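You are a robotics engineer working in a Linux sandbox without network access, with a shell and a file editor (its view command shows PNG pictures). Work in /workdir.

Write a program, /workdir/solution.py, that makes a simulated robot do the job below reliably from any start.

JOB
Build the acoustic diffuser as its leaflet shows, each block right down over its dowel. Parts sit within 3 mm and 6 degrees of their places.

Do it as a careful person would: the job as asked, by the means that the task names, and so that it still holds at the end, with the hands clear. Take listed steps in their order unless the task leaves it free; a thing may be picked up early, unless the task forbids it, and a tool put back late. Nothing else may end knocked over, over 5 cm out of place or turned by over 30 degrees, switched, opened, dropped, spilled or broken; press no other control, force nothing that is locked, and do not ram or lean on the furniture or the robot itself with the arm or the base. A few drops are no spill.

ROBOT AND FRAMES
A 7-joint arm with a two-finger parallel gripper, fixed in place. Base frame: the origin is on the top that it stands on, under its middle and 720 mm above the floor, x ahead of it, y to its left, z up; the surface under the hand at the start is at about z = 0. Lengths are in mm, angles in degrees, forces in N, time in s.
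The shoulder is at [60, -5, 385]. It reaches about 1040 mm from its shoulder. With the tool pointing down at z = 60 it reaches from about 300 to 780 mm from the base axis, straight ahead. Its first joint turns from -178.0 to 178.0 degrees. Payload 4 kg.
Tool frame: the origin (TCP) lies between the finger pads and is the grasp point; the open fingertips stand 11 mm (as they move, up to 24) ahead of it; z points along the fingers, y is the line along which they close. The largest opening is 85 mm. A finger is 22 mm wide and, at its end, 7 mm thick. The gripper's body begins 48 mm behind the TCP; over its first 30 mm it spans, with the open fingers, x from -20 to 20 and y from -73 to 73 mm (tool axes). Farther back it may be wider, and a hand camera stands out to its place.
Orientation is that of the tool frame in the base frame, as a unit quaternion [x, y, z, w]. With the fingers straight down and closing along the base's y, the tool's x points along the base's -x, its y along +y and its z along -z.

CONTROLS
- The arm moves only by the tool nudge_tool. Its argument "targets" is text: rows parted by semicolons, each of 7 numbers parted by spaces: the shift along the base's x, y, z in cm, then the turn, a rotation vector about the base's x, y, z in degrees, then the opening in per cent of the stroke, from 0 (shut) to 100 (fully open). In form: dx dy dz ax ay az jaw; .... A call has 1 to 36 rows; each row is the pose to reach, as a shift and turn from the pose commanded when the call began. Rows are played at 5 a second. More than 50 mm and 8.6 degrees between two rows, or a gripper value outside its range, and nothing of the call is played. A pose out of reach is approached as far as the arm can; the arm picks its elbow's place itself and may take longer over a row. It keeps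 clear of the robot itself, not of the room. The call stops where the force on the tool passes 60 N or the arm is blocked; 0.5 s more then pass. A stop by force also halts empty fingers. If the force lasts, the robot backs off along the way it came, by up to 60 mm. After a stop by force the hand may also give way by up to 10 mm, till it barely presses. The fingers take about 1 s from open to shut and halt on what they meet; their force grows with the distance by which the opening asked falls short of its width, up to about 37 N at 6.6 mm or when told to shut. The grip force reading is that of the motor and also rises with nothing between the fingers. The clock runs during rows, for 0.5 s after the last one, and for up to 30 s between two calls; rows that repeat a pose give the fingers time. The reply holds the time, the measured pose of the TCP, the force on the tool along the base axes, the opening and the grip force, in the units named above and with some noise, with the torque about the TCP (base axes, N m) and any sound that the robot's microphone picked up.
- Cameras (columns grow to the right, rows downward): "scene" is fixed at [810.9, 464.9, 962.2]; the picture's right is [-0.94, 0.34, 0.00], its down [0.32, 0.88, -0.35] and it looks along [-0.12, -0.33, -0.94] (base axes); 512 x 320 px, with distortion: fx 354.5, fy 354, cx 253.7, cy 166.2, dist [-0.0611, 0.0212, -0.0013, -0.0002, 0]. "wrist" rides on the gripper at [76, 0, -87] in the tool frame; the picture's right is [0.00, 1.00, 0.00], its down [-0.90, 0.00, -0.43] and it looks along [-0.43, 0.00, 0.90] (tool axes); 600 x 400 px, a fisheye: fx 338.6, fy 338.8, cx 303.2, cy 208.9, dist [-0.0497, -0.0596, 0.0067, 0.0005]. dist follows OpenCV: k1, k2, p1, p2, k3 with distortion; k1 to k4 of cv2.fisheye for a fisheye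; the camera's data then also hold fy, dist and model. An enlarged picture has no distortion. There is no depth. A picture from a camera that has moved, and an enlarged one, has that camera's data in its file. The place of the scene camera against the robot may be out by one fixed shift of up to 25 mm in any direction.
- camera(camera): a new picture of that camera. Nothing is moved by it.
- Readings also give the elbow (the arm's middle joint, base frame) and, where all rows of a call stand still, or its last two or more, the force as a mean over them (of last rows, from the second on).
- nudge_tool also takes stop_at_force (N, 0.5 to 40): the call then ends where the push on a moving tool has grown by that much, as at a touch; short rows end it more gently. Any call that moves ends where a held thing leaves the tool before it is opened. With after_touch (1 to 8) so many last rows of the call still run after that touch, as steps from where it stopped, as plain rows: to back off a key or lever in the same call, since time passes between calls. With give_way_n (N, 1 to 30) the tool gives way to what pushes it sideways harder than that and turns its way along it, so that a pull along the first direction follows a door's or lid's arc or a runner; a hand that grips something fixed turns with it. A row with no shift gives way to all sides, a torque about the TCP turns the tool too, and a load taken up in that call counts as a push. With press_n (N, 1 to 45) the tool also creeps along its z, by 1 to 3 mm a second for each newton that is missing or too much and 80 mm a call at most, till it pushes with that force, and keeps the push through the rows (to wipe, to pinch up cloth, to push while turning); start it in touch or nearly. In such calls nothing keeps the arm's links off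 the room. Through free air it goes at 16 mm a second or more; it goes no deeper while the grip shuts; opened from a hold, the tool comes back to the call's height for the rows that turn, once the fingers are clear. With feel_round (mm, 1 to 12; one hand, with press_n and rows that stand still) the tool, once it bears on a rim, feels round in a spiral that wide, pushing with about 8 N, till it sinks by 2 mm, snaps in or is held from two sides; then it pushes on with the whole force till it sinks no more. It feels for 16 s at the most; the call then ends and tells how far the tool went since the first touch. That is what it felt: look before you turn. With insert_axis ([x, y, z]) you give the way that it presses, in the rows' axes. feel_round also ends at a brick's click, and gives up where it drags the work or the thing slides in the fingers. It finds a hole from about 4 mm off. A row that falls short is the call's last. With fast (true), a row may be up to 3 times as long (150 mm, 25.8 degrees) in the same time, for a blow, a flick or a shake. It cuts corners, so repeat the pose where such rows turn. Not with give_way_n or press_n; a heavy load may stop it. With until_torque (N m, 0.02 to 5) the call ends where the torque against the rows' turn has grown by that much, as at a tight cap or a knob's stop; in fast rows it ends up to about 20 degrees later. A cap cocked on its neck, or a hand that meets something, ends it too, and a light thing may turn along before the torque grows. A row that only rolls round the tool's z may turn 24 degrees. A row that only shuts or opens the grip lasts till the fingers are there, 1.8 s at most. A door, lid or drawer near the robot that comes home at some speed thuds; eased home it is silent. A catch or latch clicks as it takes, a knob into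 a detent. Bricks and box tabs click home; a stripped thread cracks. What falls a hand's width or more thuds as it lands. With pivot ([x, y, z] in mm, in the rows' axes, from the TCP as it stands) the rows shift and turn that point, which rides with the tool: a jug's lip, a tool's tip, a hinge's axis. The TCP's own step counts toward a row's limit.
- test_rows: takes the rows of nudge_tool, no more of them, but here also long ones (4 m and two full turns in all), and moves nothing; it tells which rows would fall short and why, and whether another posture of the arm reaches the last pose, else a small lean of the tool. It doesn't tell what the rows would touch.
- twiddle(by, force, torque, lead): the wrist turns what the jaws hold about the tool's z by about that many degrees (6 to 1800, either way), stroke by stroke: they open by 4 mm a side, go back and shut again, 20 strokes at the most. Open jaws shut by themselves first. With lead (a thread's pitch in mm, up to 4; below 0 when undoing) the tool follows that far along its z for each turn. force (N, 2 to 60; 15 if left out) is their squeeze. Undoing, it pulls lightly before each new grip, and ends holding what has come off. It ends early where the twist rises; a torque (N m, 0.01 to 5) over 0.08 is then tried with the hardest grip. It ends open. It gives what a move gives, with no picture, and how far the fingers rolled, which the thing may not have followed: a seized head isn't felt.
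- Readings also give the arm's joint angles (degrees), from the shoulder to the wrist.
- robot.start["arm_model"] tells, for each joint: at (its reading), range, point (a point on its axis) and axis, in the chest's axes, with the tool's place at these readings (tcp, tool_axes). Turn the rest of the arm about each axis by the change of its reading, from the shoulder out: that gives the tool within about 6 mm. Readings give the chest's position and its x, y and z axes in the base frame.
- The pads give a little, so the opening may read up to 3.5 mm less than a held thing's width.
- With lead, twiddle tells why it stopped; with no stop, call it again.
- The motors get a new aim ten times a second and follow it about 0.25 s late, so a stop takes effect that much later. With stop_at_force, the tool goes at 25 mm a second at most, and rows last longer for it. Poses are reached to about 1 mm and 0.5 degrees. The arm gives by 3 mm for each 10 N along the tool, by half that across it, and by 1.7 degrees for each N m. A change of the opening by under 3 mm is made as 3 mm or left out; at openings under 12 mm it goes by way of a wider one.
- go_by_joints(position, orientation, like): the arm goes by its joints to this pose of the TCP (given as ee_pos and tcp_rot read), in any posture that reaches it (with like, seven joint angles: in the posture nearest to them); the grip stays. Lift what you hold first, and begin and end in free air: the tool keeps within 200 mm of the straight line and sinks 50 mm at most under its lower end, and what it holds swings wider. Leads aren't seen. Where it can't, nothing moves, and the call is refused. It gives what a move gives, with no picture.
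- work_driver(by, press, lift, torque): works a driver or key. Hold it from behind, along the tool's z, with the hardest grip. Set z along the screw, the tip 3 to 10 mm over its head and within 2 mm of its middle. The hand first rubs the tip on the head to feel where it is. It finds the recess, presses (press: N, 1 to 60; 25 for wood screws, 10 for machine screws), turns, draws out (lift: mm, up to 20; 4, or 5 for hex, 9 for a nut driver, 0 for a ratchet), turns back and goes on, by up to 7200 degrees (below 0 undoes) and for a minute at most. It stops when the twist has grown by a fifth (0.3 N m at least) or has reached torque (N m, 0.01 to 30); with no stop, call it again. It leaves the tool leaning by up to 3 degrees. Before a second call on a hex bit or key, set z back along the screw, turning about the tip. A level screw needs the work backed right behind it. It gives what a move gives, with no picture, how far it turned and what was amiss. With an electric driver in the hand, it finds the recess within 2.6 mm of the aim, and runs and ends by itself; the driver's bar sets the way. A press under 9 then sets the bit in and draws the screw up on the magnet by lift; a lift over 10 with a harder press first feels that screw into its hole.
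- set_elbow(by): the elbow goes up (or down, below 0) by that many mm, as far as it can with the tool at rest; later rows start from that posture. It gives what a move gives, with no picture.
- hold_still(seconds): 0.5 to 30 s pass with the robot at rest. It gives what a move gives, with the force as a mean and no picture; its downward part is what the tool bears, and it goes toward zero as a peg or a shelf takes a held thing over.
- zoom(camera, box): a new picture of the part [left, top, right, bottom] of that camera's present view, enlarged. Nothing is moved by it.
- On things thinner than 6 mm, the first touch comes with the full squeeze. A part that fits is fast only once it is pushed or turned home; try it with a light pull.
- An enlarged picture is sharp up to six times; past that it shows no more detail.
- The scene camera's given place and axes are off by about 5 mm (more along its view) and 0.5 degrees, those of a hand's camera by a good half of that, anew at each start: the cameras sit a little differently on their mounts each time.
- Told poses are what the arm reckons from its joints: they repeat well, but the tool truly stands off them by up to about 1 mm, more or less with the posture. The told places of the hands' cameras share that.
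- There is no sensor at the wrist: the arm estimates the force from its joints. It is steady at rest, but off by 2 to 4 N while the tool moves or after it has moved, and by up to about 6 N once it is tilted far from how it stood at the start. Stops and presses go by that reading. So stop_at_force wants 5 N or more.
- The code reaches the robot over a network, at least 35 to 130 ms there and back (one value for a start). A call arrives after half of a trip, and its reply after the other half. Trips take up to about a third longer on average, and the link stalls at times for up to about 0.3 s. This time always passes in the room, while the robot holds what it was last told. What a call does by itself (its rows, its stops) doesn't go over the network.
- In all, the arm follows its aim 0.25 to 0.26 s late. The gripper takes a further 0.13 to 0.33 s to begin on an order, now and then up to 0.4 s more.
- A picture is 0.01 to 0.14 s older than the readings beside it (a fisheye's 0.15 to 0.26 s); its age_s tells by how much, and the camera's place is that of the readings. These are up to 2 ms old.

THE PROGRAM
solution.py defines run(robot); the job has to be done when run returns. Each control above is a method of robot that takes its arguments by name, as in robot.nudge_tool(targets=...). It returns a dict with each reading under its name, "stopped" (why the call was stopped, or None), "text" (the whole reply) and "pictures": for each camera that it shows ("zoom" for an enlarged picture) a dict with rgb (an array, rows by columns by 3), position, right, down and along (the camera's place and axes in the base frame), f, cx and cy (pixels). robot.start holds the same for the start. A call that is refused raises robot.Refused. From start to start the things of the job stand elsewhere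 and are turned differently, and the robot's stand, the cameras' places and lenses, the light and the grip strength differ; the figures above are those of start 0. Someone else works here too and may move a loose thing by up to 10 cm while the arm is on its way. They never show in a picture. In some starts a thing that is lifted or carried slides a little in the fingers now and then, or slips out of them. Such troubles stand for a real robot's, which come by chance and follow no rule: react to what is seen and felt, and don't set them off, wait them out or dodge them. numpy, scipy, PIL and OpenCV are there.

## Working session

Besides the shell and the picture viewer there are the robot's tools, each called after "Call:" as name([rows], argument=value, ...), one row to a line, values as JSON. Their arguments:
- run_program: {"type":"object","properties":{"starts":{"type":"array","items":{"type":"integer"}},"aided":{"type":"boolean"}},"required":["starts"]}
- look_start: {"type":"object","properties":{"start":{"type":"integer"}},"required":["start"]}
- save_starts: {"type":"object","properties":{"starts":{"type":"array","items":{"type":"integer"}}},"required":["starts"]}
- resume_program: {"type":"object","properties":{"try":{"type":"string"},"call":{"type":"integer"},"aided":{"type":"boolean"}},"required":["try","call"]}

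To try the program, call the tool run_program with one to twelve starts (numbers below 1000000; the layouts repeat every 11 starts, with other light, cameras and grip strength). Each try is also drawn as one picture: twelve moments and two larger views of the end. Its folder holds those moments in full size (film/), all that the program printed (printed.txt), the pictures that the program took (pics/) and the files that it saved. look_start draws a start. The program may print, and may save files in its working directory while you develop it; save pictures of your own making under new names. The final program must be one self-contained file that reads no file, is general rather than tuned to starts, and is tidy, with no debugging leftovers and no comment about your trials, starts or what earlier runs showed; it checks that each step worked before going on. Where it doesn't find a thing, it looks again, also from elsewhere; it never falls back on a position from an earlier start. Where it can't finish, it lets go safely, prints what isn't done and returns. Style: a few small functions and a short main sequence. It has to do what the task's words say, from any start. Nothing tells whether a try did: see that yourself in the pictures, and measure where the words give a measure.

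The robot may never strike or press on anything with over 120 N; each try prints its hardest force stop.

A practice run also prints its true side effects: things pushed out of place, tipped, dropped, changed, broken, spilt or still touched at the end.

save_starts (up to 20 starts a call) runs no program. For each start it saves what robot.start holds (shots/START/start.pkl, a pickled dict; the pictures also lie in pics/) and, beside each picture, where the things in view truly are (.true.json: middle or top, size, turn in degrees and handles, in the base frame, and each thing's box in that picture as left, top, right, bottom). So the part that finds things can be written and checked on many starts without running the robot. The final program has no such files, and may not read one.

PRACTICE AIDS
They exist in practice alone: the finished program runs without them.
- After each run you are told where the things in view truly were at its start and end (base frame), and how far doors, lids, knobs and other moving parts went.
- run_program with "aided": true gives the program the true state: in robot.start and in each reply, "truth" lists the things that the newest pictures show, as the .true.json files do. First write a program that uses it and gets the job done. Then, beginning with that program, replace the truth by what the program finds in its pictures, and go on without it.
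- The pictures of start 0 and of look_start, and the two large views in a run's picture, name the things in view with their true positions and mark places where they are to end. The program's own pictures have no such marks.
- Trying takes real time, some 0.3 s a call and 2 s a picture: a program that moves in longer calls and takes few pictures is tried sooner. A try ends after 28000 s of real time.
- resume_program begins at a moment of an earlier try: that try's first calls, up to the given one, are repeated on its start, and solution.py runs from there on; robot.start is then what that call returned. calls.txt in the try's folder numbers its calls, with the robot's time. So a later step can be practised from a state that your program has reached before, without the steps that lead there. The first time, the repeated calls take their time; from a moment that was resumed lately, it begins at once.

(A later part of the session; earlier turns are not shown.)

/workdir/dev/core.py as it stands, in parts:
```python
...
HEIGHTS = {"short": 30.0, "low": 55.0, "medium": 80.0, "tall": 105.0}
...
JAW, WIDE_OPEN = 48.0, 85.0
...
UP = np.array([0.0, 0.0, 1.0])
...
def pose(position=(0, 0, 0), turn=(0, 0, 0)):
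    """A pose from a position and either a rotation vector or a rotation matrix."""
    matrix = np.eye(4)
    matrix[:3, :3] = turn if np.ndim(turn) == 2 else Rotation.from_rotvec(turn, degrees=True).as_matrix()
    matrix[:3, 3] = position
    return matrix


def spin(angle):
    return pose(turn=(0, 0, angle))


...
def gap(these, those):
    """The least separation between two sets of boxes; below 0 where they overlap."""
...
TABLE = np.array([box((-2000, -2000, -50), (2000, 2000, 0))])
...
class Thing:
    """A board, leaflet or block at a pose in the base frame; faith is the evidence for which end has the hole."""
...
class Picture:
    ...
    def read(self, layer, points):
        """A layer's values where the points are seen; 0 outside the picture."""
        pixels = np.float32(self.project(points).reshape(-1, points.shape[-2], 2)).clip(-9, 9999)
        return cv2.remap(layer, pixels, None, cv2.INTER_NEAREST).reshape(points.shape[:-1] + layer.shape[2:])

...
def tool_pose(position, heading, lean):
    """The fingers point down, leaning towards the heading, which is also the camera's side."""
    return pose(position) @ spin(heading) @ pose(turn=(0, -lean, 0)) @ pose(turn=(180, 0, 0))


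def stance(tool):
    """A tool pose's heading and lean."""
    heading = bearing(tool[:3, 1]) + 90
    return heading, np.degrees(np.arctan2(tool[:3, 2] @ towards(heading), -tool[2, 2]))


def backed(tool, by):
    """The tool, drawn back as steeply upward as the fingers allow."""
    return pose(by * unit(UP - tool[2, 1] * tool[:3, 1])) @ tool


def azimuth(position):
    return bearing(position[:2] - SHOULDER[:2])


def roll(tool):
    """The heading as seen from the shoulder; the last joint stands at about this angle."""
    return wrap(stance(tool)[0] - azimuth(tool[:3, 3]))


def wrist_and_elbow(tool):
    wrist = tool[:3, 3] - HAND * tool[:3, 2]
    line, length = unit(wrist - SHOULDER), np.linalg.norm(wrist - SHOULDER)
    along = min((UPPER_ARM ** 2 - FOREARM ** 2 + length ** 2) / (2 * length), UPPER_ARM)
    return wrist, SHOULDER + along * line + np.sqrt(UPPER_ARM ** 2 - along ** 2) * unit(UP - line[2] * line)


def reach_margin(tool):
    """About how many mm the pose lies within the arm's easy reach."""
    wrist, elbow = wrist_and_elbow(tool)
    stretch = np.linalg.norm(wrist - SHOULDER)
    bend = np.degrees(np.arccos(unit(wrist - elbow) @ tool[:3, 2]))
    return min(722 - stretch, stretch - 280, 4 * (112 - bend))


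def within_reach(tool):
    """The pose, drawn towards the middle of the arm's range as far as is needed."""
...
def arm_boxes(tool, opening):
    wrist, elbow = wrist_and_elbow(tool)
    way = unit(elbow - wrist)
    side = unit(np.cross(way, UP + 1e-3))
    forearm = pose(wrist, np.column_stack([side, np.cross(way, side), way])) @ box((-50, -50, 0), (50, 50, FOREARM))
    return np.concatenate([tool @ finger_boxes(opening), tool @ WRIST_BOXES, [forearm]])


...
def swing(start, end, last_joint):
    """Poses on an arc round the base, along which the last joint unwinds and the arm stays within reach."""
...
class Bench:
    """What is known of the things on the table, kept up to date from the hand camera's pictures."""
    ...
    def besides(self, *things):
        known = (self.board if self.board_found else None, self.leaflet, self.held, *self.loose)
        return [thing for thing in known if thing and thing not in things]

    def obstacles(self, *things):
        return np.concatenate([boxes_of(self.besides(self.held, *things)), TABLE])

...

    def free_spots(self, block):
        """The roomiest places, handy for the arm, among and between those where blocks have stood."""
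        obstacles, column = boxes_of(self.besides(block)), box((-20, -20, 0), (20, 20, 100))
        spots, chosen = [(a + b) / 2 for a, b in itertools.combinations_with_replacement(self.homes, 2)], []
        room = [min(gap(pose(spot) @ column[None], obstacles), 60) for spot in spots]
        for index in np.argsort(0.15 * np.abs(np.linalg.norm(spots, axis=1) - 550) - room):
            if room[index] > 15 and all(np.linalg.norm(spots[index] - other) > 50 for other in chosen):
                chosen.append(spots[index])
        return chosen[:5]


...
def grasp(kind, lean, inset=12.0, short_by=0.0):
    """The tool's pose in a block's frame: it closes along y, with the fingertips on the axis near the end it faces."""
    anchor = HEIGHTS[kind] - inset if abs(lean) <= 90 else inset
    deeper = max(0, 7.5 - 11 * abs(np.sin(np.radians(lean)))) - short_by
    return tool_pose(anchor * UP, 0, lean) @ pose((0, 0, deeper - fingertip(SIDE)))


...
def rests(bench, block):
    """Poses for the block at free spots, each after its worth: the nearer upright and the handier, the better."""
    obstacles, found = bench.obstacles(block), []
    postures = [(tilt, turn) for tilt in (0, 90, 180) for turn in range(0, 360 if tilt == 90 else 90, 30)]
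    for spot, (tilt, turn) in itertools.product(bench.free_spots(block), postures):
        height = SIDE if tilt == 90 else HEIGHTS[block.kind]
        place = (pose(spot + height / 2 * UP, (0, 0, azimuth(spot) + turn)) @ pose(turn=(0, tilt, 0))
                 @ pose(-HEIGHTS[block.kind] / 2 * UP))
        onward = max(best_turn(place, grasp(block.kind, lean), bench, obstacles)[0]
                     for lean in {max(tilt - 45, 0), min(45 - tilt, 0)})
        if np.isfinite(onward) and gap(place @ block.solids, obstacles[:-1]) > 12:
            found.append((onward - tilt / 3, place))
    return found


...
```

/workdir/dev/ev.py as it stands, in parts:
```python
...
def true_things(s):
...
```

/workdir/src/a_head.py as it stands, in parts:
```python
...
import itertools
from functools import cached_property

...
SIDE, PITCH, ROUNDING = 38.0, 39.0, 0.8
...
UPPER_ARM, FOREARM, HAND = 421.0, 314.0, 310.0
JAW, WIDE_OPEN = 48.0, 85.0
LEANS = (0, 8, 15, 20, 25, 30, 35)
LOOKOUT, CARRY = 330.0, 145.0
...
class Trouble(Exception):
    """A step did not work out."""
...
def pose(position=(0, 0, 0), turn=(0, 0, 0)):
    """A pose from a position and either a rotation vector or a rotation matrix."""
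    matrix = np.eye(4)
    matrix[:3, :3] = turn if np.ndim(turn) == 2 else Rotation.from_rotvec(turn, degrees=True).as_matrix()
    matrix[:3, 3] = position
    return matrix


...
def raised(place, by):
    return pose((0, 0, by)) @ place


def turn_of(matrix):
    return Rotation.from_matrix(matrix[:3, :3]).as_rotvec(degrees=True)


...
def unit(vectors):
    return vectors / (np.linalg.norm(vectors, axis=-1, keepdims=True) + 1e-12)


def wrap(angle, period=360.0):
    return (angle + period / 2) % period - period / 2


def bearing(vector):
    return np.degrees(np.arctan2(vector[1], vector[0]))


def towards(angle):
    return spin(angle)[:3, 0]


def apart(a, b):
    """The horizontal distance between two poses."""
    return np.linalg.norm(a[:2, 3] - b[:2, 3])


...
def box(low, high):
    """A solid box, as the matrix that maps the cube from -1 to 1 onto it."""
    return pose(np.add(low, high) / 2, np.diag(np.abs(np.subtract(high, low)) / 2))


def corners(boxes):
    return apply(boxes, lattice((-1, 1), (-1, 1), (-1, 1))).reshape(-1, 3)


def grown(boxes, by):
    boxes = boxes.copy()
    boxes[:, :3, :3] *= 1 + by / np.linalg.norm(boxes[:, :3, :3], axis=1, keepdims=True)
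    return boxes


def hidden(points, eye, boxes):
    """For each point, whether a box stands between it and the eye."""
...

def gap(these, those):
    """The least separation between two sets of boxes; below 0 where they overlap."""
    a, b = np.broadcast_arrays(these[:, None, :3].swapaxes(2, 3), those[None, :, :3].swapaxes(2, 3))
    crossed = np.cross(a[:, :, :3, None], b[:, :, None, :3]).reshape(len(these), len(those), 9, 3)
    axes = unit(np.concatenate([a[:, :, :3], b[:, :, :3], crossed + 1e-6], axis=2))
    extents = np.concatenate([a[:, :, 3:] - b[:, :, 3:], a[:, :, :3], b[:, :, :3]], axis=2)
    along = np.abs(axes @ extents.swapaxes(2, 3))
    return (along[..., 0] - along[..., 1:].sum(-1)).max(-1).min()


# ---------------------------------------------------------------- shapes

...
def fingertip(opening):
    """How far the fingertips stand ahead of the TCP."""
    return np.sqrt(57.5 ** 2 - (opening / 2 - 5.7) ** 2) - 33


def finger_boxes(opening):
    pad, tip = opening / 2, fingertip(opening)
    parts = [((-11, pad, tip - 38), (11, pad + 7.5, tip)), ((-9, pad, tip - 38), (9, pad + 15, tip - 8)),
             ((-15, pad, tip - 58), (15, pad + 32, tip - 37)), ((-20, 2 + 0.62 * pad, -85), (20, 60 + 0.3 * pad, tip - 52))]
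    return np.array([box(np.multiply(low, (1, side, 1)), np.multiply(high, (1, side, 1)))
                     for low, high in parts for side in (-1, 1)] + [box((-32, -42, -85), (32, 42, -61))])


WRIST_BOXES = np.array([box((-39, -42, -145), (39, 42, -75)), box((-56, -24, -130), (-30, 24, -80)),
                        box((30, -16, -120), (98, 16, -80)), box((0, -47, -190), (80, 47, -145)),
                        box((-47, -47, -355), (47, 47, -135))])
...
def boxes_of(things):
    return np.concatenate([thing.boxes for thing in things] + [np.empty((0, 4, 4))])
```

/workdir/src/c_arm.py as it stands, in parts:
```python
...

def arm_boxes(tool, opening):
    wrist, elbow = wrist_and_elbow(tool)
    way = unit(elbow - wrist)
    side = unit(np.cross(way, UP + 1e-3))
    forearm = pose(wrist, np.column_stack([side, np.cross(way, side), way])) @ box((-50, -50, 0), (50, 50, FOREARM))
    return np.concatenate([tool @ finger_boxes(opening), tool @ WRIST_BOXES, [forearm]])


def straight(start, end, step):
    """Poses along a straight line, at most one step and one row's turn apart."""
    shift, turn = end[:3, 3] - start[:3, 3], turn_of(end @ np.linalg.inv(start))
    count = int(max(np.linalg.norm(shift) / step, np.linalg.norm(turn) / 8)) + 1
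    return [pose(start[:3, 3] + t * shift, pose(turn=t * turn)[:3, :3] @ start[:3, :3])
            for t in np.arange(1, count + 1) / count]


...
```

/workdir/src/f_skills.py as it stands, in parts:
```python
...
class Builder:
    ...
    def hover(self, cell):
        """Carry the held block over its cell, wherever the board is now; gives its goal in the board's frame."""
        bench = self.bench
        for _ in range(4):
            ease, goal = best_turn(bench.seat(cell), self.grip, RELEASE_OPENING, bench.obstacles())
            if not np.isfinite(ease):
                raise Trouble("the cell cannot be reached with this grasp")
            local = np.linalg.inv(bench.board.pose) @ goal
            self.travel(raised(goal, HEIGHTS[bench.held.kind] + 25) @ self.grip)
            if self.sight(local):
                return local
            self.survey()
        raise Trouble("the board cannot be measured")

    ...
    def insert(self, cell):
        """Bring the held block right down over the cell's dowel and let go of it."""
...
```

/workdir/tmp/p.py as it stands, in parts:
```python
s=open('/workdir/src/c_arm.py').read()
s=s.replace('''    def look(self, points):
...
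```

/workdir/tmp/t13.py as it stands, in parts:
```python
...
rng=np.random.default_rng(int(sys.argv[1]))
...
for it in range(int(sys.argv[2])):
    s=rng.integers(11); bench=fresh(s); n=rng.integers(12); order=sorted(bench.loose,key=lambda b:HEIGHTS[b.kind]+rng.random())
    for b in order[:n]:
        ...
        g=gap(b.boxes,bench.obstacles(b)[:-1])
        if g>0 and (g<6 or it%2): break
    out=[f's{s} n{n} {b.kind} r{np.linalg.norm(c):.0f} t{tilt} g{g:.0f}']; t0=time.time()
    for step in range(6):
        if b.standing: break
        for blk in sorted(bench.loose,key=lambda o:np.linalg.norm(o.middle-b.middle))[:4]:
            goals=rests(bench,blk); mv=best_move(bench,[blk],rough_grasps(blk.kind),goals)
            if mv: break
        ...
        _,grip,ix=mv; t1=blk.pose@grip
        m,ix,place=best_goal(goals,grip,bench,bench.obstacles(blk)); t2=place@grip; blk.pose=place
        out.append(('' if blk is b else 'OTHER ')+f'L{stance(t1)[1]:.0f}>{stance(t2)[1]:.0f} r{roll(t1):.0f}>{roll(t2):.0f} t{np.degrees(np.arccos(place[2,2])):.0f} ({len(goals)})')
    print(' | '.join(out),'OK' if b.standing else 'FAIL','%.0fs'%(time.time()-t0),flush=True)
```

```bash
cd /workdir && sed -i 's|found.append((onward - tilt / 3, place))|found.append((onward - tilt, place))|' src/e_plan.py && cat src/[a-e]_*.py > dev/core.py && cat > tmp/t14.py <<'E'
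import sys; sys.path.insert(0,'dev')
from ev import *
T=true_things(1)
bench=Bench(Thing('board',pose((0,600,0)))); bench.homes=[np.array([x,y,0.]) for x in (300,450,600,750) for y in (-300,-150,0,150,300)]
for kind in HEIGHTS:
    H=HEIGHTS[kind]
    for tilt in (0,90,180):
        place=pose(np.array([550,0,19 if tilt==90 else H/2]))@pose(turn=(0,tilt,0))@pose(-H/2*UP)
        row=[]
        for lean in range(-180,180,15):
            g=grasp(kind,lean)
            for sp in (0,180):
                tool=place@spin(sp)@g; L=stance(tool)[1]
                if -50<L<65 and (tilt==90 or sp==0): row.append(f'{lean}>{L:.0f}:{gap(arm_boxes(tool,JAW),TABLE):.0f}')
        print(kind,tilt,' '.join(row))
E
python3 tmp/t14.py
```

```text
short 0 -45>-45:11 -30>-30:12 -15>-15:12 0>0:12 15>15:12 30>30:12 45>45:11 60>60:9
short 90 -135>-45:12 -120>-30:15 -105>-15:18 -90>0:20 -75>15:18 -60>30:15 -45>45:12 -30>60:9 45>-45:12 60>-30:15 75>-15:18 90>0:20 105>15:18 120>30:15 135>45:12 150>60:9
short 180 -180>0:12 -165>15:12 -150>30:12 -135>45:11 -120>60:9 135>-45:11 150>-30:12 165>-15:12
low 0 -45>-45:36 -30>-30:37 -15>-15:37 0>0:37 15>15:37 30>30:37 45>45:36 60>60:34
low 90 -135>-45:12 -120>-30:15 -105>-15:18 -90>0:20 -75>15:18 -60>30:15 -45>45:12 -30>60:9 45>-45:12 60>-30:15 75>-15:18 90>0:20 105>15:18 120>30:15 135>45:12 150>60:9
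low 180 -180>0:37 -165>15:37 -150>30:37 -135>45:36 -120>60:34 135>-45:36 150>-30:37 165>-15:37
medium 0 -45>-45:61 -30>-30:62 -15>-15:62 0>0:62 15>15:62 30>30:62 45>45:61 60>60:59
medium 90 -135>-45:12 -120>-30:15 -105>-15:18 -90>0:20 -75>15:18 -60>30:15 -45>45:12 -30>60:9 45>-45:12 60>-30:15 75>-15:18 90>0:20 105>15:18 120>30:15 135>45:12 150>60:9
medium 180 -180>0:62 -165>15:62 -150>30:62 -135>45:61 -120>60:59 135>-45:61 150>-30:62 165>-15:62
tall 0 -45>-45:86 -30>-30:87 -15>-15:87 0>0:87 15>15:87 30>30:87 45>45:86 60>60:84
tall 90 -135>-45:12 -120>-30:15 -105>-15:18 -90>0:20 -75>15:18 -60>30:15 -45>45:12 -30>60:9 45>-45:12 60>-30:15 75>-15:18 90>0:20 105>15:18 120>30:15 135>45:12 150>60:9
tall 180 -180>0:87 -165>15:87 -150>30:87 -135>45:86 -120>60:84 135>-45:86 150>-30:87 165>-15:87
```

```bash
cd /workdir && sed -i 's/np.arccos(place\[2,2\])/np.arccos(place[2,2].clip(-1,1))/; s/for step in range(6)/for step in range(4)/' tmp/t13.py; (timeout 500 python3 tmp/t13.py 1 24 > tmp/o1.txt 2>&1 &) ; timeout 500 python3 tmp/t13.py 2 24 > tmp/o2.txt 2>&1; sleep 20; cat tmp/o1.txt tmp/o2.txt | grep FAIL; cat tmp/o1.txt tmp/o2.txt | grep -c OK
```

```text
s1 n10 tall r346 t180 g5 | OTHER L-0>0 r-10>0 t0 (43) | OTHER L0>0 r0>0 t0 (43) | OTHER L0>0 r0>0 t0 (43) | OTHER L0>0 r0>0 t0 (43) FAIL 43s
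s1 n1 short r761 t180 g44 | L0>0 r1>30 t180 (17) | L0>0 r30>30 t180 (17) | L0>0 r30>30 t180 (17) | L0>0 r30>30 t180 (17) FAIL 9s
s0 n2 short r840 t180 g2 | OTHER L0>0 r51>0 t0 (24) | OTHER L15>15 r0>30 t0 (28) | OTHER L-0>0 r30>-30 t0 (28) | OTHER L-0>-0 r-26>0 t0 (32) FAIL 38s
s3 n0 short r804 t90 g5 | OTHER L15>15 r54>0 t0 (27) | L15>15 r36>0 t90 (12) | L15>15 r0>0 t90 (12) | L15>15 r0>0 t90 (12) FAIL 9s
s6 n0 short r466 t180 g1 | L-15>-15 r95>0 t180 (23) | L0>0 r0>0 t180 (23) | L0>0 r0>0 t180 (23) | L0>0 r0>0 t180 (23) FAIL 12s
s1 n5 low r600 t180 g81 | L-0>0 r37>30 t180 (35) | L0>0 r30>30 t180 (35) | L0>0 r30>30 t180 (35) | L0>0 r30>30 t180 (35) FAIL 24s
s2 n2 short r736 t180 g2 | L15>15 r54>120 t180 (17) | L-15>-15 r-60>-60 t180 (17) | L-15>-15 r-60>-60 t180 (17) | L-15>-15 r-60>-60 t180 (17) FAIL 9s
s4 n3 low r506 t180 g3 | L-15>-15 r-43>60 t180 (26) | L0>0 r60>60 t180 (26) | L0>0 r60>60 t180 (26) | L0>0 r60>60 t180 (26) FAIL 17s
s9 n10 tall r894 t90 g89 | OTHER L0>0 r-27>0 t0 (50) | OTHER L0>0 r0>0 t0 (50) | OTHER L0>0 r0>0 t0 (50) | OTHER L0>0 r0>0 t0 (50) FAIL 50s
s9 n11 tall r324 t90 g2 | NONE FAIL 2s
s10 n3 low r435 t180 g0 | L-45>-45 r47>118 t180 (32) | L15>15 r-60>0 t180 (32) | L0>0 r0>0 t180 (32) | L0>0 r0>0 t180 (32) FAIL 19s
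37
```

```bash
cd /workdir && python3 - <<'E'
s=open('src/e_plan.py').read()
s=s.replace('''        if np.isfinite(onward) and gap(place @ block.solids, obstacles[:-1]) > 12:
            found.append((onward - tilt, place))''','''        if gap(place @ block.solids, obstacles[:-1]) > 12:
            found.append((max(onward, -50) - tilt, place))''')
open('src/e_plan.py','w').write(s)
s=open('tmp/t13.py').read()
s=s.replace("n=rng.integers(12);","n=rng.choice([2,2,2,5,5,8,11]);").replace("range(4):\n        if b.st","range(5):\n        if b.st").replace("if g>0 and (g<6 or it%2): break","if g>0 and (g<6 or it%3): break")
s=s.replace("for blk in sorted(bench.loose,key=lambda o:np.linalg.norm(o.middle-b.middle))[:4]:\n            goals=rests(bench,blk);","for blk in [o for o in sorted(bench.loose,key=lambda o:np.linalg.norm(o.middle-b.middle)) if np.linalg.norm(o.middle-b.middle)<130]:\n            goals=[g for g in rests(bench,blk) if blk is b or np.linalg.norm(g[1][:3,3]-b.middle)>150];")
s=s.replace("print(' | '.join(out),'OK' if b.standing","print(it,' | '.join(out),'OK' if b.standing")
open('tmp/t13.py','w').write(s)
E
cat src/[a-e]_*.py > dev/core.py; (timeout 540 python3 tmp/t13.py 3 36 > tmp/o1.txt 2>&1 &) ; timeout 540 python3 tmp/t13.py 4 36 > tmp/o2.txt 2>&1; sleep 20; cat tmp/o1.txt tmp/o2.txt | grep FAIL; cat tmp/o1.txt tmp/o2.txt | grep OK | awk -F'|' '{print NF-1}' | sort | uniq -c
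```

```text
3 s4 n2 short r783 t90 g5 | OTHER L0>-0 r27>0 t0 (83) | L15>15 r-28>0 t90 (90) | L15>15 r0>0 t90 (90) | L15>15 r0>0 t90 (90) | L15>15 r0>0 t90 (90) FAIL 29s
5 s5 n2 short r643 t180 g28 | L-45>45 r-67>-92 t90 (90) | L0>-0 r90>-90 t90 (90) | L15>15 r91>91 t90 (90) | L15>15 r91>91 t90 (90) | L15>15 r91>91 t90 (90) FAIL 33s
10 s8 n2 short r800 t90 g24 | NONE FAIL 2s
12 s4 n2 short r753 t180 g5 | L-45>45 r97>-31 t90 (90) | L15>15 r-30>0 t90 (90) | L15>15 r0>0 t90 (90) | L15>15 r0>0 t90 (90) | L15>15 r0>0 t90 (90) FAIL 37s
14 s8 n2 short r916 t90 g118 | NONE FAIL 2s
15 s7 n2 short r799 t180 g1 | OTHER L0>0 r63>-30 t0 (54) | L30>30 r-77>30 t180 (90) | L45>-45 r31>-119 t90 (90) | L30>30 r61>0 t90 (90) | L15>15 r-0>-0 t90 (90) FAIL 21s
23 s5 n2 short r940 t90 g100 | L45>45 r25>-92 t90 (90) | L0>-0 r90>-90 t90 (90) | L15>15 r91>91 t90 (90) | L15>15 r91>91 t90 (90) | L15>15 r91>91 t90 (90) FAIL 24s
31 s2 n11 tall r862 t90 g140 | NONE FAIL 2s
20 s4 n2 short r796 t180 g23 | L15>15 r-69>-30 t180 (90) | L45>-45 r-31>119 t90 (90) | L15>15 r-60>0 t90 (90) | L15>15 r0>0 t90 (90) | L15>15 r0>0 t90 (90) FAIL 33s
25 s2 n2 short r978 t90 g129 | NONE FAIL 2s
27 s1 n2 short r794 t180 g3 | OTHER L0>-0 r40>0 t0 (90) | L45>-45 r-42>118 t90 (90) | L15>15 r-61>0 t90 (90) | L-0>0 r0>-30 t90 (90) | L-15>-15 r-30>150 t90 (90) FAIL 46s
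29 s5 n2 short r609 t90 g8 | L-0>0 r67>90 t90 (90) | L15>15 r91>91 t90 (90) | L15>15 r91>91 t90 (90) | L15>15 r91>91 t90 (90) | L15>15 r91>91 t90 (90) FAIL 23s
32 s8 n2 short r792 t90 g36 | NONE FAIL 2s
35 s7 n2 short r869 t180 g103 | L45>-45 r-18>-119 t90 (72) | L30>30 r61>0 t90 (72) | L15>15 r-0>-0 t90 (72) | L15>15 r-0>-0 t90 (72) | L15>15 r-0>-0 t90 (72) FAIL 20s
     10 1
     34 2
      7 3
      3 4
      1 5
```

```bash
cd /workdir && cat > src/e_plan.py <<'E'
# ---------------------------------------------------------------- planning

def pinch(place, lean, width=SIDE, short_by=0.0):
    """The tool's pose that closes along a place's y, with the fingertips just past its origin."""
    deeper = max(0, 7.5 - 11 * abs(np.sin(np.radians(lean)))) - short_by
    return place @ tool_pose((0, 0, 0), 0, lean) @ pose((0, 0, deeper - fingertip(width)))


def grasp(kind, lean, inset=12.0, short_by=0.0):
    """A grasp across a block, near the end that it comes from, as the tool's pose in the block's frame."""
    return pinch(pose((HEIGHTS[kind] - inset if abs(lean) <= 90 else inset) * UP), lean, SIDE, short_by)


def fitting_grasps(kind):
    """Grasps by the head, with which a block can be set between its neighbours; each comes after its worth."""
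    return [(0, grasp(kind, lean)) for lean in LEANS]


def rough_grasps(kind):
    """Grasps from all sides, deep or shallow, across the block or from end to end; each comes after its worth."""
    height, grasps = HEIGHTS[kind], []
    for lean, short_by in itertools.product(range(-180, 180, 15), (0, 10)):
        grasps.append((-0.7 * short_by, grasp(kind, lean, 12, short_by)))
        if 45 <= abs(lean) <= 135 and height > SIDE:
            grasps.append((2 - 0.7 * short_by, grasp(kind, lean, height / 2, short_by)))
        if 0 <= lean < 90 and height < WIDE_OPEN:
            grasps.append((-height / 5 - 0.7 * short_by, pinch(pose(height / 2 * UP, (90, 0, 0)), lean, height, short_by)))
    return grasps


def width_of(block, grip):
    return HEIGHTS[block.kind] if abs(grip[2, 1]) > 0.7 else SIDE


def opening_for(block, grip):
    return min(width_of(block, grip) + 10, WIDE_OPEN)


def wrist_allows(tool):
    lean = stance(tool)[1]
    return -50 < lean < 65 and abs(tool[2, 1]) < 0.75 and abs(roll(tool)) + 0.6 * max(lean - 15, 0) < 150


def comfort(bench, block, place, grip):
    """How well the arm can come down to the block at this place; minus infinity if not, or through unknown space."""
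    tool = place @ grip
    if not wrist_allows(tool):
        return -np.inf
    column, slant = [backed(tool, by) for by in (0, 20, 45, 80, 130)], np.degrees(np.arccos(-tool[2, 2].clip(-1, 1)))
    astray = np.linalg.norm((wrist_and_elbow(tool)[0] - [bench.board.middle, *bench.homes])[:, :2], axis=1).min()
    if min(map(reach_margin, column)) < 0 or (slant > 37 and astray > 170):
        return -np.inf
    room = gap(np.concatenate([arm_boxes(stage, opening_for(block, grip)) for stage in column]), bench.obstacles(block))
    failures = sum(apart(tool, bad) < 20 and np.abs(tool - bad)[:3, :3].max() < 0.3 for bad in bench.shunned)
    return -np.inf if room < 1.5 else -40 / min(room, 25) - 0.1 * slant - 0.01 * abs(roll(tool)) - 20 * failures


def best_turn(bench, block, place, grip):
    """Of a block's four like poses at a place, the one that is easiest on the arm, after that ease."""
    turned = [place @ spin(angle) for angle in range(0, 360, 90)]
    return max(((comfort(bench, block, twin, grip), twin) for twin in turned), key=lambda entry: entry[0])


def best_goal(bench, block, goals, grip):
    """Of goals that come after their worth, the best one for this grasp: its merit, index and pose."""
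    best = (-np.inf, None, None)
    for index, (worth, goal) in sorted(enumerate(goals), key=lambda entry: -entry[1][0]):
        if worth > best[0]:
            ease, place = best_turn(bench, block, goal, grip)
            best = max(best, (worth + ease, index, place), key=lambda entry: entry[0])
    return best


def best_move(bench, blocks, grasps, goals):
    """The block, turned to suit, the grasp and the goal's index that make the best move, or None."""
    moves = []
    for block, (worth, grip) in itertools.product(blocks, grasps):
        ease, place = best_turn(bench, block, block.pose, grip)
        if np.isfinite(ease):
            merit, index, _ = best_goal(bench, block, goals, grip)
            moves.append((worth + ease + merit, block, place, grip, index))
    merit, block, place, grip, index = max(moves, key=lambda entry: entry[0], default=(-np.inf, *[None] * 4))
    if not np.isfinite(merit):
        return None
    block.pose = place
    return block, grip, index


def rests(bench, block, shy_of):
    """Poses to leave the block in, each after its worth: the nearer upright and the handier to take again, the better.

    A squat block may be left leaning on an edge, from which it settles upright.
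    """
    height, found = HEIGHTS[block.kind], []
    tilts = (0, 90, 180, 30) if height < SIDE else (0, 90, 180)
    postures = [(tilt, turn) for tilt in tilts for turn in range(0, 360 if tilt % 180 else 90, 30)]
    for spot, (tilt, turn) in itertools.product(bench.free_spots(block, shy_of), postures):
        place = pose(spot, (0, 0, azimuth(spot) + turn)) @ pose(turn=(0, tilt, 0)) @ pose(-height / 2 * UP)
        place = raised(place, -corners(place @ block.solids)[:, 2].min())
        onward = max(best_turn(bench, block, place, grasp(block.kind, lean))[0]
                     for lean in {max(tilt - 45, 0), min(45 - tilt, 0)})
        if gap(place @ block.solids, boxes_of(bench.besides(block))) > 12:
            found.append((max(onward, -50) - tilt, place))
    return found


def vantages(centre, side):
    """Poses that look down on a place with the hand turned three ways, then from all round it."""
    spots = [(centre, turn * side) for turn in (100, 0, -100)]
    spots += [(centre + reach * towards(azimuth(centre) + side * around), side * turn)
              for reach, shift in ((170, 0), (300, 45))
              for around, turn in ((-90 + shift, -45), (180 + shift, 0), (90 + shift, 45), (shift, 0))]
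    return [within_reach(tool_pose(spot * (1, 1, 0) + LOOKOUT * UP, azimuth(spot) + turn, 28)) for spot, turn in spots]


def close_vantages(target, camera, obstacles):
    """Three poses, as far apart as may be, from which the hand camera has a free, slanting view of the target."""
    views = []
    for turn, slant in itertools.product(range(-120, 121, 30), (30, 15, -15, -30)):
        heading = azimuth(target) + turn
        eye = target * (1, 1, 0) + 420 * UP - 390 * np.tan(np.radians(slant)) * towards(heading)
        tool = tool_pose(eye, heading, slant + 18) @ pose(-camera[:3, 3])
        if wrist_allows(tool) and reach_margin(tool) > 10 and gap(arm_boxes(tool, WIDE_OPEN), obstacles) > 20:
            views.append((eye, tool, 1 - 0.8 * hidden(target, eye, obstacles)[0]))

    def spread(three):
        eyes, _, clear = zip(*three)
        return np.linalg.norm(np.cross(eyes[1] - eyes[0], eyes[2] - eyes[0])) * np.prod(clear)

    return [tool for _, tool, _ in max(itertools.combinations(views, 3), key=spread, default=views)]


def route(arm, goal, load, obstacles):
    """Up, round the base and down to the goal, at the lowest height that clears everything."""
    def solids(tool):
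        return np.concatenate([arm_boxes(tool, arm.opening), tool @ load])

    for height in range(int(CARRY), 400, 40):
        start, end = (within_reach(raised(tool, max(0, height - corners(solids(tool))[:, 2].min())))
                      for tool in (arm.aim, goal))
        arc = swing(start, end, arm.last_joint)
        if all(gap(solids(tool), obstacles) > 15 for tool in arc):
            return [start, *arc, goal]
    raise Trouble("no free way for the arm")


E
python3 - <<'E'
s=open('src/d_bench.py').read()
s=s.replace('''    def free_spots(self, block):
        """The roomiest places, handy for the arm, among and between those where blocks have stood."""
        obstacles, column = boxes_of(self.besides(block)), box((-20, -20, 0), (20, 20, 100))
''','''    def free_spots(self, block, shy_of):
        """The roomiest places, handy for the arm, among and between those where blocks have stood."""
        obstacles = np.concatenate([boxes_of(self.besides(block)), grown(boxes_of(shy_of), 70)])
        column = box((-20, -20, 0), (20, 20, 100))
''')
open('src/d_bench.py','w').write(s)
s=open('src/a_head.py').read()
s=s.replace("JAW, WIDE_OPEN = 48.0, 85.0","WIDE_OPEN = 85.0")
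s=s.replace('''def turn_of(matrix):''','''def levelled(place):
    """A nearly upright pose, made to stand on the table."""
    return pose(place[:3, 3] * (1, 1, 0), (0, 0, bearing(place[:, 0])))


def turn_of(matrix):''')
open('src/a_head.py','w').write(s)
s=open('tmp/t13.py').read()
s=s.replace("goals=[g for g in rests(bench,blk) if blk is b or np.linalg.norm(g[1][:3,3]-b.middle)>150];","goals=rests(bench,blk,[] if blk is b else [b]);")
s=s.replace("best_goal(goals,grip,bench,bench.obstacles(blk)); t2=place@grip; blk.pose=place","best_goal(bench,blk,goals,grip); t2=place@grip; blk.pose=levelled(place) if place[2,2]>0.7 else place")
s=s.replace("f'L{stance(t1)","f'w{width_of(blk,grip):.0f} L{stance(t1)")
open('tmp/t13.py','w').write(s)
E
cat src/[a-e]_*.py > dev/core.py; (timeout 540 python3 tmp/t13.py 3 36 > tmp/o1.txt 2>&1 &) ; timeout 540 python3 tmp/t13.py 4 36 > tmp/o2.txt 2>&1; sleep 20; cat tmp/o1.txt tmp/o2.txt | grep "FAIL\|Error"; cat tmp/o1.txt tmp/o2.txt | grep OK | awk -F'|' '{print NF-1}' | sort | uniq -c; grep short tmp/o1.txt
```

```text
3 s4 n2 short r783 t90 g5 | OTHER w38 L0>-0 r27>0 t0 (82) | w38 L15>15 r-28>0 t90 (150) | w38 L15>15 r0>0 t90 (150) | w38 L15>15 r0>0 t90 (150) | w38 L15>15 r0>0 t90 (150) FAIL 37s
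10 s8 n2 short r800 t90 g24 | NONE FAIL 4s
14 s8 n2 short r916 t90 g118 | NONE FAIL 4s
31 s2 n11 tall r862 t90 g140 | NONE FAIL 2s
25 s2 n2 short r978 t90 g129 | NONE FAIL 4s
32 s8 n2 short r792 t90 g36 | NONE FAIL 4s
     16 1
     32 2
     13 3
      4 4
      1 5
0 s8 n2 short r774 t90 g4 | w38 L15>15 r23>61 t90 (150) | w38 L45>-45 r-123>58 t0 (150) OK 13s
1 s6 n2 short r714 t90 g54 | w38 L0>60 r36>92 t30 (150) OK 8s
3 s4 n2 short r783 t90 g5 | OTHER w38 L0>-0 r27>0 t0 (82) | w38 L15>15 r-28>0 t90 (150) | w38 L15>15 r0>0 t90 (150) | w38 L15>15 r0>0 t90 (150) | w38 L15>15 r0>0 t90 (150) FAIL 37s
5 s5 n2 short r643 t180 g28 | w38 L-45>45 r-67>-92 t90 (150) | w38 L-0>0 r-90>90 t90 (150) | w38 L45>-15 r-92>119 t30 (150) OK 28s
7 s4 n2 short r889 t180 g116 | w38 L60>-30 r-51>0 t90 (150) | w38 L0>0 r0>-30 t90 (150) | w38 L45>-45 r-31>119 t0 (150) OK 21s
10 s8 n2 short r800 t90 g24 | NONE FAIL 4s
11 s8 n2 short r841 t90 g67 | w30 L15>15 r-37>-30 t90 (150) | w38 L45>-45 r-123>58 t0 (150) OK 13s
12 s4 n2 short r753 t180 g5 | w38 L-45>45 r97>-31 t90 (150) | w30 L0>0 r-120>60 t90 (150) | w38 L45>-45 r-31>119 t0 (150) OK 25s
13 s8 n2 short r848 t90 g75 | w38 L45>-45 r27>58 t0 (150) OK 5s
14 s8 n2 short r916 t90 g118 | NONE FAIL 4s
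15 s7 n2 short r799 t180 g1 | OTHER w38 L0>0 r63>-30 t0 (54) | w38 L30>30 r-77>30 t180 (150) | w38 L45>-45 r31>-119 t90 (150) | w30 L15>15 r-30>30 t90 (150) | w38 L45>-45 r-62>118 t0 (150) OK 24s
16 s7 n2 short r692 t90 g24 | w38 L-15>45 r-45>31 t30 (120) OK 5s
20 s3 n2 short r767 t180 g49 | w38 L45>-45 r-1>119 t90 (150) | w30 L-15>-15 r-150>120 t90 (150) | w38 L30>-30 r31>-89 t30 (150) OK 18s
23 s5 n2 short r940 t90 g100 | w38 L45>45 r25>-92 t90 (150) | w38 L-0>0 r-90>90 t90 (150) | w38 L45>-15 r-92>119 t30 (150) OK 19s
24 s3 n2 short r770 t90 g2 | w30 L-15>-15 r-97>119 t90 (150) | w38 L30>-30 r31>-89 t30 (150) OK 10s
25 s10 n2 short r677 t90 g2 | w38 L-15>45 r-42>0 t30 (150) OK 7s
30 s2 n2 short r845 t90 g4 | OTHER w38 L15>15 r45>0 t0 (68) | w38 L45>-45 r-54>-118 t0 (150) OK 21s
33 s8 n2 short r764 t90 g2 | OTHER w38 L0>0 r57>0 t0 (88) | w38 L0>60 r-68>-61 t30 (150) OK 15s
34 s8 n2 short r856 t90 g79 | w38 L30>-30 r45>29 t30 (150) OK 5s
```

```bash
cd /workdir && cat > tmp/t15.py <<'E'
import sys; sys.path.insert(0,'dev')
src=open('tmp/t13.py').read()
want=[int(a) for a in sys.argv[3:]]
src=src.replace("    out=[f's{s}","    if it not in want: continue\n    dbg(bench,b,s); continue\n    out=[f's{s}")
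from ev import *
def dbg(bench,b,s):
    print('layout',s,b.middle,'axis az rel',wrap(bearing(b.pose[:,2])-azimuth(b.middle),180),'nearest',sorted(round(gap(b.boxes,o.boxes)) for o in bench.besides(b))[:3])
    print(' spots',[tuple(x[:2].round()) for x in bench.free_spots(b,[])])
    for w,g in rough_grasps(b.kind):
        for a in range(0,360,90):
            tool=b.pose@spin(a)@g
            if wrist_allows(tool) and w>-6.5:
                column=[backed(tool, by) for by in (0, 20, 45, 80, 130)]
                astray = np.linalg.norm((wrist_and_elbow(tool)[0] - [bench.board.middle, *bench.homes])[:, :2], axis=1).min()
                room = gap(np.concatenate([arm_boxes(stage, opening_for(b, g)) for stage in column]), bench.obstacles(b))
                print('   w%d L%.0f r%.0f reach %.0f astray %.0f room %.0f'%(width_of(b,g),stance(tool)[1],roll(tool),min(map(reach_margin,column)),astray,room))
exec(src)
E
python3 tmp/t15.py 3 36 3 10 14 2>&1 | grep -v "L-"; python3 tmp/t15.py 4 36 32 | grep -v "L-"
```

```text
layout 4 [780.18  69.04  19.  ] axis az rel -27.929075018622875 nearest [5, 74, 87]
 spots [(np.float64(468.0), np.float64(264.0)), (np.float64(446.0), np.float64(315.0)), (np.float64(737.0), np.float64(232.0)), (np.float64(511.0), np.float64(224.0)), (np.float64(590.0), np.float64(364.0))]
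   w30 L0 r-118 reach -7 astray 47 room 7
   w30 L15 r-118 reach -49 astray 39 room 10
   w30 L30 r-119 reach -96 astray 119 room 12
   w30 L45 r-119 reach -147 astray 176 room 12
   w30 L60 r-119 reach -196 astray 205 room 10
   w38 L0 r-28 reach -11 astray 47 room -5
   w38 L15 r-28 reach 70 astray 87 room -14
   w38 L30 r-28 reach 138 astray 31 room -17
   w38 L45 r-29 reach 181 astray 64 room -17
   w38 L60 r-29 reach 195 astray 45 room -17
layout 8 [740.7  301.93  19.  ] axis az rel 79.63259926698998 nearest [24, 124, 173]
 spots [(np.float64(559.0), np.float64(34.0)), (np.float64(442.0), np.float64(228.0)), (np.float64(499.0), np.float64(185.0)), (np.float64(452.0), np.float64(287.0)), (np.float64(840.0), np.float64(26.0))]
   w38 L15 r80 reach -17 astray 96 room 7
   w38 L30 r81 reach -15 astray 87 room 4
   w38 L45 r81 reach -29 astray 52 room -6
   w38 L60 r81 reach -53 astray 54 room -21
   w38 L0 r-100 reach -28 astray 52 room 8
   w38 L15 r-101 reach -49 astray 57 room 13
   w38 L30 r-101 reach -75 astray 108 room 14
   w38 L45 r-102 reach -110 astray 141 room 12
   w38 L60 r-102 reach -148 astray 179 room 9
layout 8 [789.67 463.39  19.  ] axis az rel -77.17608133742846 nearest [118, 178, 196]
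 spots [(np.float64(559.0), np.float64(34.0)), (np.float64(442.0), np.float64(228.0)), (np.float64(499.0), np.float64(185.0)), (np.float64(452.0), np.float64(287.0)), (np.float64(840.0), np.float64(26.0))]
   w38 L0 r103 reach -148 astray 155 room 20
   w38 L15 r103 reach -171 astray 164 room 18
   w38 L30 r104 reach -198 astray 207 room 15
   w38 L45 r104 reach -233 astray 242 room 12
   w38 L60 r104 reach -269 astray 232 room 9
   w38 L0 r-77 reach -148 astray 155 room 20
   w38 L15 r-78 reach -131 astray 163 room 18
   w38 L30 r-78 reach -125 astray 177 room 15
   w38 L45 r-78 reach -132 astray 214 room 12
   w38 L60 r-79 reach -150 astray 250 room 9
layout 8 [714.14 342.74  19.  ] axis az rel -85.67240108329617 nearest [36, 86, 133]
 spots [(np.float64(559.0), np.float64(34.0)), (np.float64(442.0), np.float64(228.0)), (np.float64(499.0), np.float64(185.0)), (np.float64(452.0), np.float64(287.0)), (np.float64(840.0), np.float64(26.0))]
   w38 L0 r95 reach -23 astray 14 room 20
   w38 L15 r95 reach -33 astray 89 room 17
   w38 L30 r95 reach -52 astray 126 room 15
   w38 L45 r96 reach -82 astray 60 room 8
   w38 L60 r96 reach -116 astray 26 room -5
   w38 L0 r-85 reach -23 astray 14 room 20
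   w38 L15 r-86 reach -20 astray 62 room 18
   w38 L30 r-87 reach -27 astray 71 room 15
   w38 L45 r-87 reach -48 astray 128 room 2
   w38 L60 r-87 reach -76 astray 176 room -16
```

```bash
cd /workdir && python3 - <<'E'
s=open('src/e_plan.py').read()
old=s[s.index("def rests("):s.index("def vantages(")]
new='''def resting_poses(block, spots, tilt):
    """The block's poses on the table, at each spot and turned every way, with its axis so far from upright."""
    for spot, turn in itertools.product(spots, range(0, 360 if tilt % 180 else 90, 30)):
        place = pose(spot, (0, 0, azimuth(spot) + turn)) @ pose(turn=(0, tilt, 0)) @ pose(-block.solids[0, :3, 3])
        yield raised(place, -corners(place @ block.solids)[:, 2].min())


def rests(bench, block, shy_of):
    """Poses to leave the block in, each after its worth: the fewer and easier the moves on to upright, the better.

    A squat block may be left leaning on an edge, from which it settles upright.
    """
    spots, others, found = bench.free_spots(block, shy_of), boxes_of(bench.besides(block)), []
    for tilt in (0, 30, 90, 180) if HEIGHTS[block.kind] < SIDE else (0, 90, 180):
        grips = [grasp(block.kind, lean) for lean in (range(-165, 180, 15) if tilt > 45 else (0, 15))]
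        exits = [(best_goal(bench, block, found, grip)[0] - 40 if tilt > 45 else -tilt / 2, grip) for grip in grips]
        for place in resting_poses(block, spots, tilt):
            if gap(place @ block.solids, others) > 12:
                onward = [merit + best_turn(bench, block, settled(place), grip)[0] for merit, grip in exits if merit > -np.inf]
                found.append((max([*onward, -60 - tilt]), place))
    return found


'''
s=s.replace(old,new)
s=s.replace('''        if 0 <= lean < 90 and height < WIDE_OPEN:
            grasps.append((-height / 5 - 0.7 * short_by, pinch(pose(height / 2 * UP, (90, 0, 0)), lean, height, short_by)))
''','''        if 0 <= lean < 90 and height < WIDE_OPEN:
            grasps += [(-height / 5 - 0.7 * short_by, pinch(pose(height / 2 * UP, (turn, 0, 0)), lean, height, short_by))
                       for turn in (-90, 90)]
''')
open('src/e_plan.py','w').write(s)
s=open('src/a_head.py').read()
old=s[s.index("def levelled("):s.index("def turn_of(")]
new='''def settled(place):
    """The pose in which a thing on the table comes to rest: upright, if it is near that."""
    return pose(place[:3, 3] * (1, 1, 0), (0, 0, bearing(place[:, 0]))) if place[2, 2] > 0.8 else place


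'''
s=s.replace(old,new)
open('src/a_head.py','w').write(s)
s=open('tmp/t13.py').read()
s=s.replace("levelled(place) if place[2,2]>0.7 else place","settled(place)")
open('tmp/t13.py','w').write(s)
E
cat src/[a-e]_*.py > dev/core.py; (timeout 540 python3 tmp/t13.py 3 30 > tmp/o1.txt 2>&1 &) ; timeout 540 python3 tmp/t13.py 4 33 > tmp/o2.txt 2>&1; sleep 20; cat tmp/o1.txt tmp/o2.txt | grep "FAIL\|Error"; cat tmp/o1.txt tmp/o2.txt | grep OK | awk -F'|' '{print NF-1}' | sort | uniq -c; cat tmp/o2.txt
```

```text
      4 1
     20 2
      2 3
0 s7 n11 tall r635 t90 g1 | w38 L-0>0 r-63>0 t90 (90) | w38 L-30>60 r0>0 t0 (90) OK 30s
1 s8 n8 medium r537 t90 g52 | w38 L-30>60 r124>31 t0 (90) OK 24s
2 s6 n5 low r348 t90 g86 | w38 L-0>0 r25>0 t90 (90) | w38 L-30>60 r0>-31 t0 (90) OK 36s
3 s5 n5 low r550 t90 g3 | w38 L-15>-15 r-58>-118 t90 (90) | w38 L45>-45 r62>58 t0 (90) OK 37s
4 s3 n8 medium r556 t90 g17 | w38 L-0>-0 r88>30 t90 (90) | w38 L-30>60 r29>0 t0 (90) OK 30s
5 s8 n5 low r818 t90 g161 | w38 L15>15 r-31>60 t90 (90) | w38 L-30>60 r59>61 t0 (90) OK 33s
6 s7 n11 tall r668 t90 g0 | w38 L-30>60 r-113>0 t0 (90) OK 19s
7 s1 n2 short r690 t180 g18 | w38 L60>-30 r-66>59 t90 (150) | w38 L30>-30 r61>59 t30 (150) OK 65s
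8 s0 n5 low r632 t90 g44 | w38 L0>-0 r6>0 t90 (90) | w38 L-30>60 r0>-31 t0 (90) OK 44s
9 s0 n5 low r653 t90 g4 | w55 L0>0 r-46>-60 t90 (90) | w38 L-45>45 r29>-0 t0 (90) OK 39s
10 s8 n11 tall r722 t90 g50 | w38 L0>-0 r54>0 t90 (90) | w38 L-30>60 r0>0 t0 (90) OK 37s
11 s3 n2 short r804 t180 g75 | w38 L45>-45 r5>-118 t90 (150) | w38 L-0>60 r60>-31 t30 (150) OK 25s
12 s7 n11 tall r599 t90 g2 | w38 L15>15 r-5>0 t90 (90) | w38 L-30>60 r0>0 t0 (90) OK 33s
13 s8 n2 short r835 t90 g79 | w38 L15>15 r13>61 t90 (150) | w38 L-30>60 r59>-61 t0 (150) OK 56s
14 s10 n5 low r732 t90 g25 | w38 L0>0 r-3>-30 t90 (90) | w38 L-30>60 r-29>0 t0 (90) OK 28s
```

```bash
cd /workdir && pkill -f t13.py; python3 - <<'E'
s=open('src/a_head.py').read()
s=s.replace("turn if np.ndim(turn) == 2 else Rotation.from_rotvec(turn, degrees=True).as_matrix()","turn if np.ndim(turn) == 2 else cv2.Rodrigues(np.radians(turn))[0]")
old=s[s.index("def gap("):s.index("# ---------------------------------------------------------------- shapes")]
new='''def gap(these, those, most=25.0):
    """The least separation between two sets of boxes, up to the most that matters; below 0 where they overlap."""
    sizes = np.abs(these[:, None, :3, :3]).sum(-1) + np.abs(those[:, :3, :3]).sum(-1)
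    near = np.nonzero((np.abs(these[:, None, :3, 3] - those[:, :3, 3]) - sizes).max(-1) < most)
    a, b = these[near[0], :3].swapaxes(1, 2), those[near[1], :3].swapaxes(1, 2)
    crossed = np.cross(a[:, :3, None], b[:, None, :3]).reshape(-1, 9, 3)
    axes = unit(np.concatenate([a[:, :3], b[:, :3], crossed + 1e-6], axis=1))
    along = np.abs(axes @ np.concatenate([a[:, 3:] - b[:, 3:], a[:, :3], b[:, :3]], axis=1).swapaxes(1, 2))
    return (along[..., 0] - along[..., 1:].sum(-1)).max(-1).min(initial=most)


'''
s=s.replace(old,new)
s=s.replace("from functools import cached_property","from functools import cache, cached_property")
s=s.replace("def finger_boxes(opening):","@cache\ndef finger_boxes(opening):")
open('src/a_head.py','w').write(s)
s=open('src/d_bench.py').read()
s=s.replace("min(gap(pose(spot) @ column[None], obstacles), 60)","gap(pose(spot) @ column[None], obstacles, 60)")
open('src/d_bench.py','w').write(s)
s=open('src/e_plan.py').read()
s=s.replace("-40 / min(room, 25)","-40 / room")
s=s.replace('''    if min(map(reach_margin, column)) < 0 or (slant > 37 and astray > 170):''','''    if (slant > 37 and astray > 170) or min(reach_margin(column[0]), reach_margin(column[-1])) < 0:''')
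s=s.replace('''    room = gap(np.concatenate([arm_boxes(stage, opening_for(block, grip)) for stage in column]), bench.obstacles(block))
''','''    hand = np.concatenate([finger_boxes(opening_for(block, grip)), WRIST_BOXES])
    room = gap(np.concatenate([*(stage @ hand for stage in column), forearm_box(tool)]), bench.obstacles(block))
''')
open('src/e_plan.py','w').write(s)
s=open('src/c_arm.py').read()
old=s[s.index("def arm_boxes("):s.index("def straight(")]
new='''def forearm_box(tool):
    wrist, elbow = wrist_and_elbow(tool)
    way = unit(elbow - wrist)
    side = unit(np.cross(way, UP + 1e-3))
    return pose(wrist, np.column_stack([side, np.cross(way, side), way])) @ box((-50, -50, 0), (50, 50, FOREARM))[None]


def arm_boxes(tool, opening):
    return np.concatenate([tool @ finger_boxes(opening), tool @ WRIST_BOXES, forearm_box(tool)])


'''
s=s.replace(old,new)
open('src/c_arm.py','w').write(s)
E
python3 --version; cat src/[a-e]_*.py > dev/core.py; python3 -m cProfile -s tottime tmp/t13.py 4 3 2>&1 | head -30
```

```text
Python 3.13.15
0 s7 n11 tall r635 t90 g1 | w38 L0>-0 r-63>0 t90 (90) | w38 L-30>60 r0>0 t0 (90) OK 6s
1 s8 n8 medium r537 t90 g25 | w38 L-30>60 r124>31 t0 (90) OK 5s
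2 s6 n5 low r348 t90 g25 | w38 L0>0 r25>0 t90 (90) | w38 L-30>60 r0>-31 t0 (90) OK 8s
         9789377 function calls (9756056 primitive calls) in 20.240 seconds

   Ordered by: internal time

   ncalls  tottime  percall  cumtime  percall filename:lineno(function)
   290662    2.065    0.000    2.065    0.000 {method 'reduce' of 'numpy.ufunc' objects}
   231801    1.844    0.000    1.844    0.000 {Rodrigues}
   251341    1.617    0.000    5.206    0.000 core.py:45(pose)
    10593    1.386    0.000    4.472    0.000 core.py:133(gap)
   280304    1.259    0.000    2.241    0.000 _linalg.py:2623(norm)
    30115    0.840    0.000    2.345    0.000 numeric.py:1556(cross)
   201460    0.784    0.000    2.516    0.000 core.py:79(unit)
    68996    0.727    0.000   16.784    0.000 core.py:952(comfort)
    93060    0.701    0.000    3.327    0.000 core.py:639(stance)
   251343    0.659    0.000    0.931    0.000 _twodim_base_impl.py:176(eye)
    43576    0.642    0.000    1.897    0.000 core.py:659(wrist_and_elbow)
   251418    0.549    0.000    0.769    0.000 fromnumeric.py:3523(ndim)
    62945    0.535    0.000    2.560    0.000 core.py:645(backed)
   180703    0.513    0.000    0.809    0.000 numeric.py:1420(normalize_axis_tuple)
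   117717    0.366    0.000    0.366    0.000 core.py:87(bearing)
    90345    0.365    0.000    1.339    0.000 numeric.py:1482(moveaxis)
   572383    0.287    0.000    0.287    0.000 {built-in method numpy.asarray}
    17249    0.284    0.000   18.826    0.001 core.py:967(best_turn)
   261147    0.198    0.000    0.198    0.000 {built-in method numpy.zeros}
    21248    0.195    0.000    1.421    0.000 core.py:666(reach_margin)
    64012    0.171    0.000    0.171    0.000 core.py:252(boxes)
863252/861942    0.151    0.000    0.152    0.000 {built-in method builtins.len}
```

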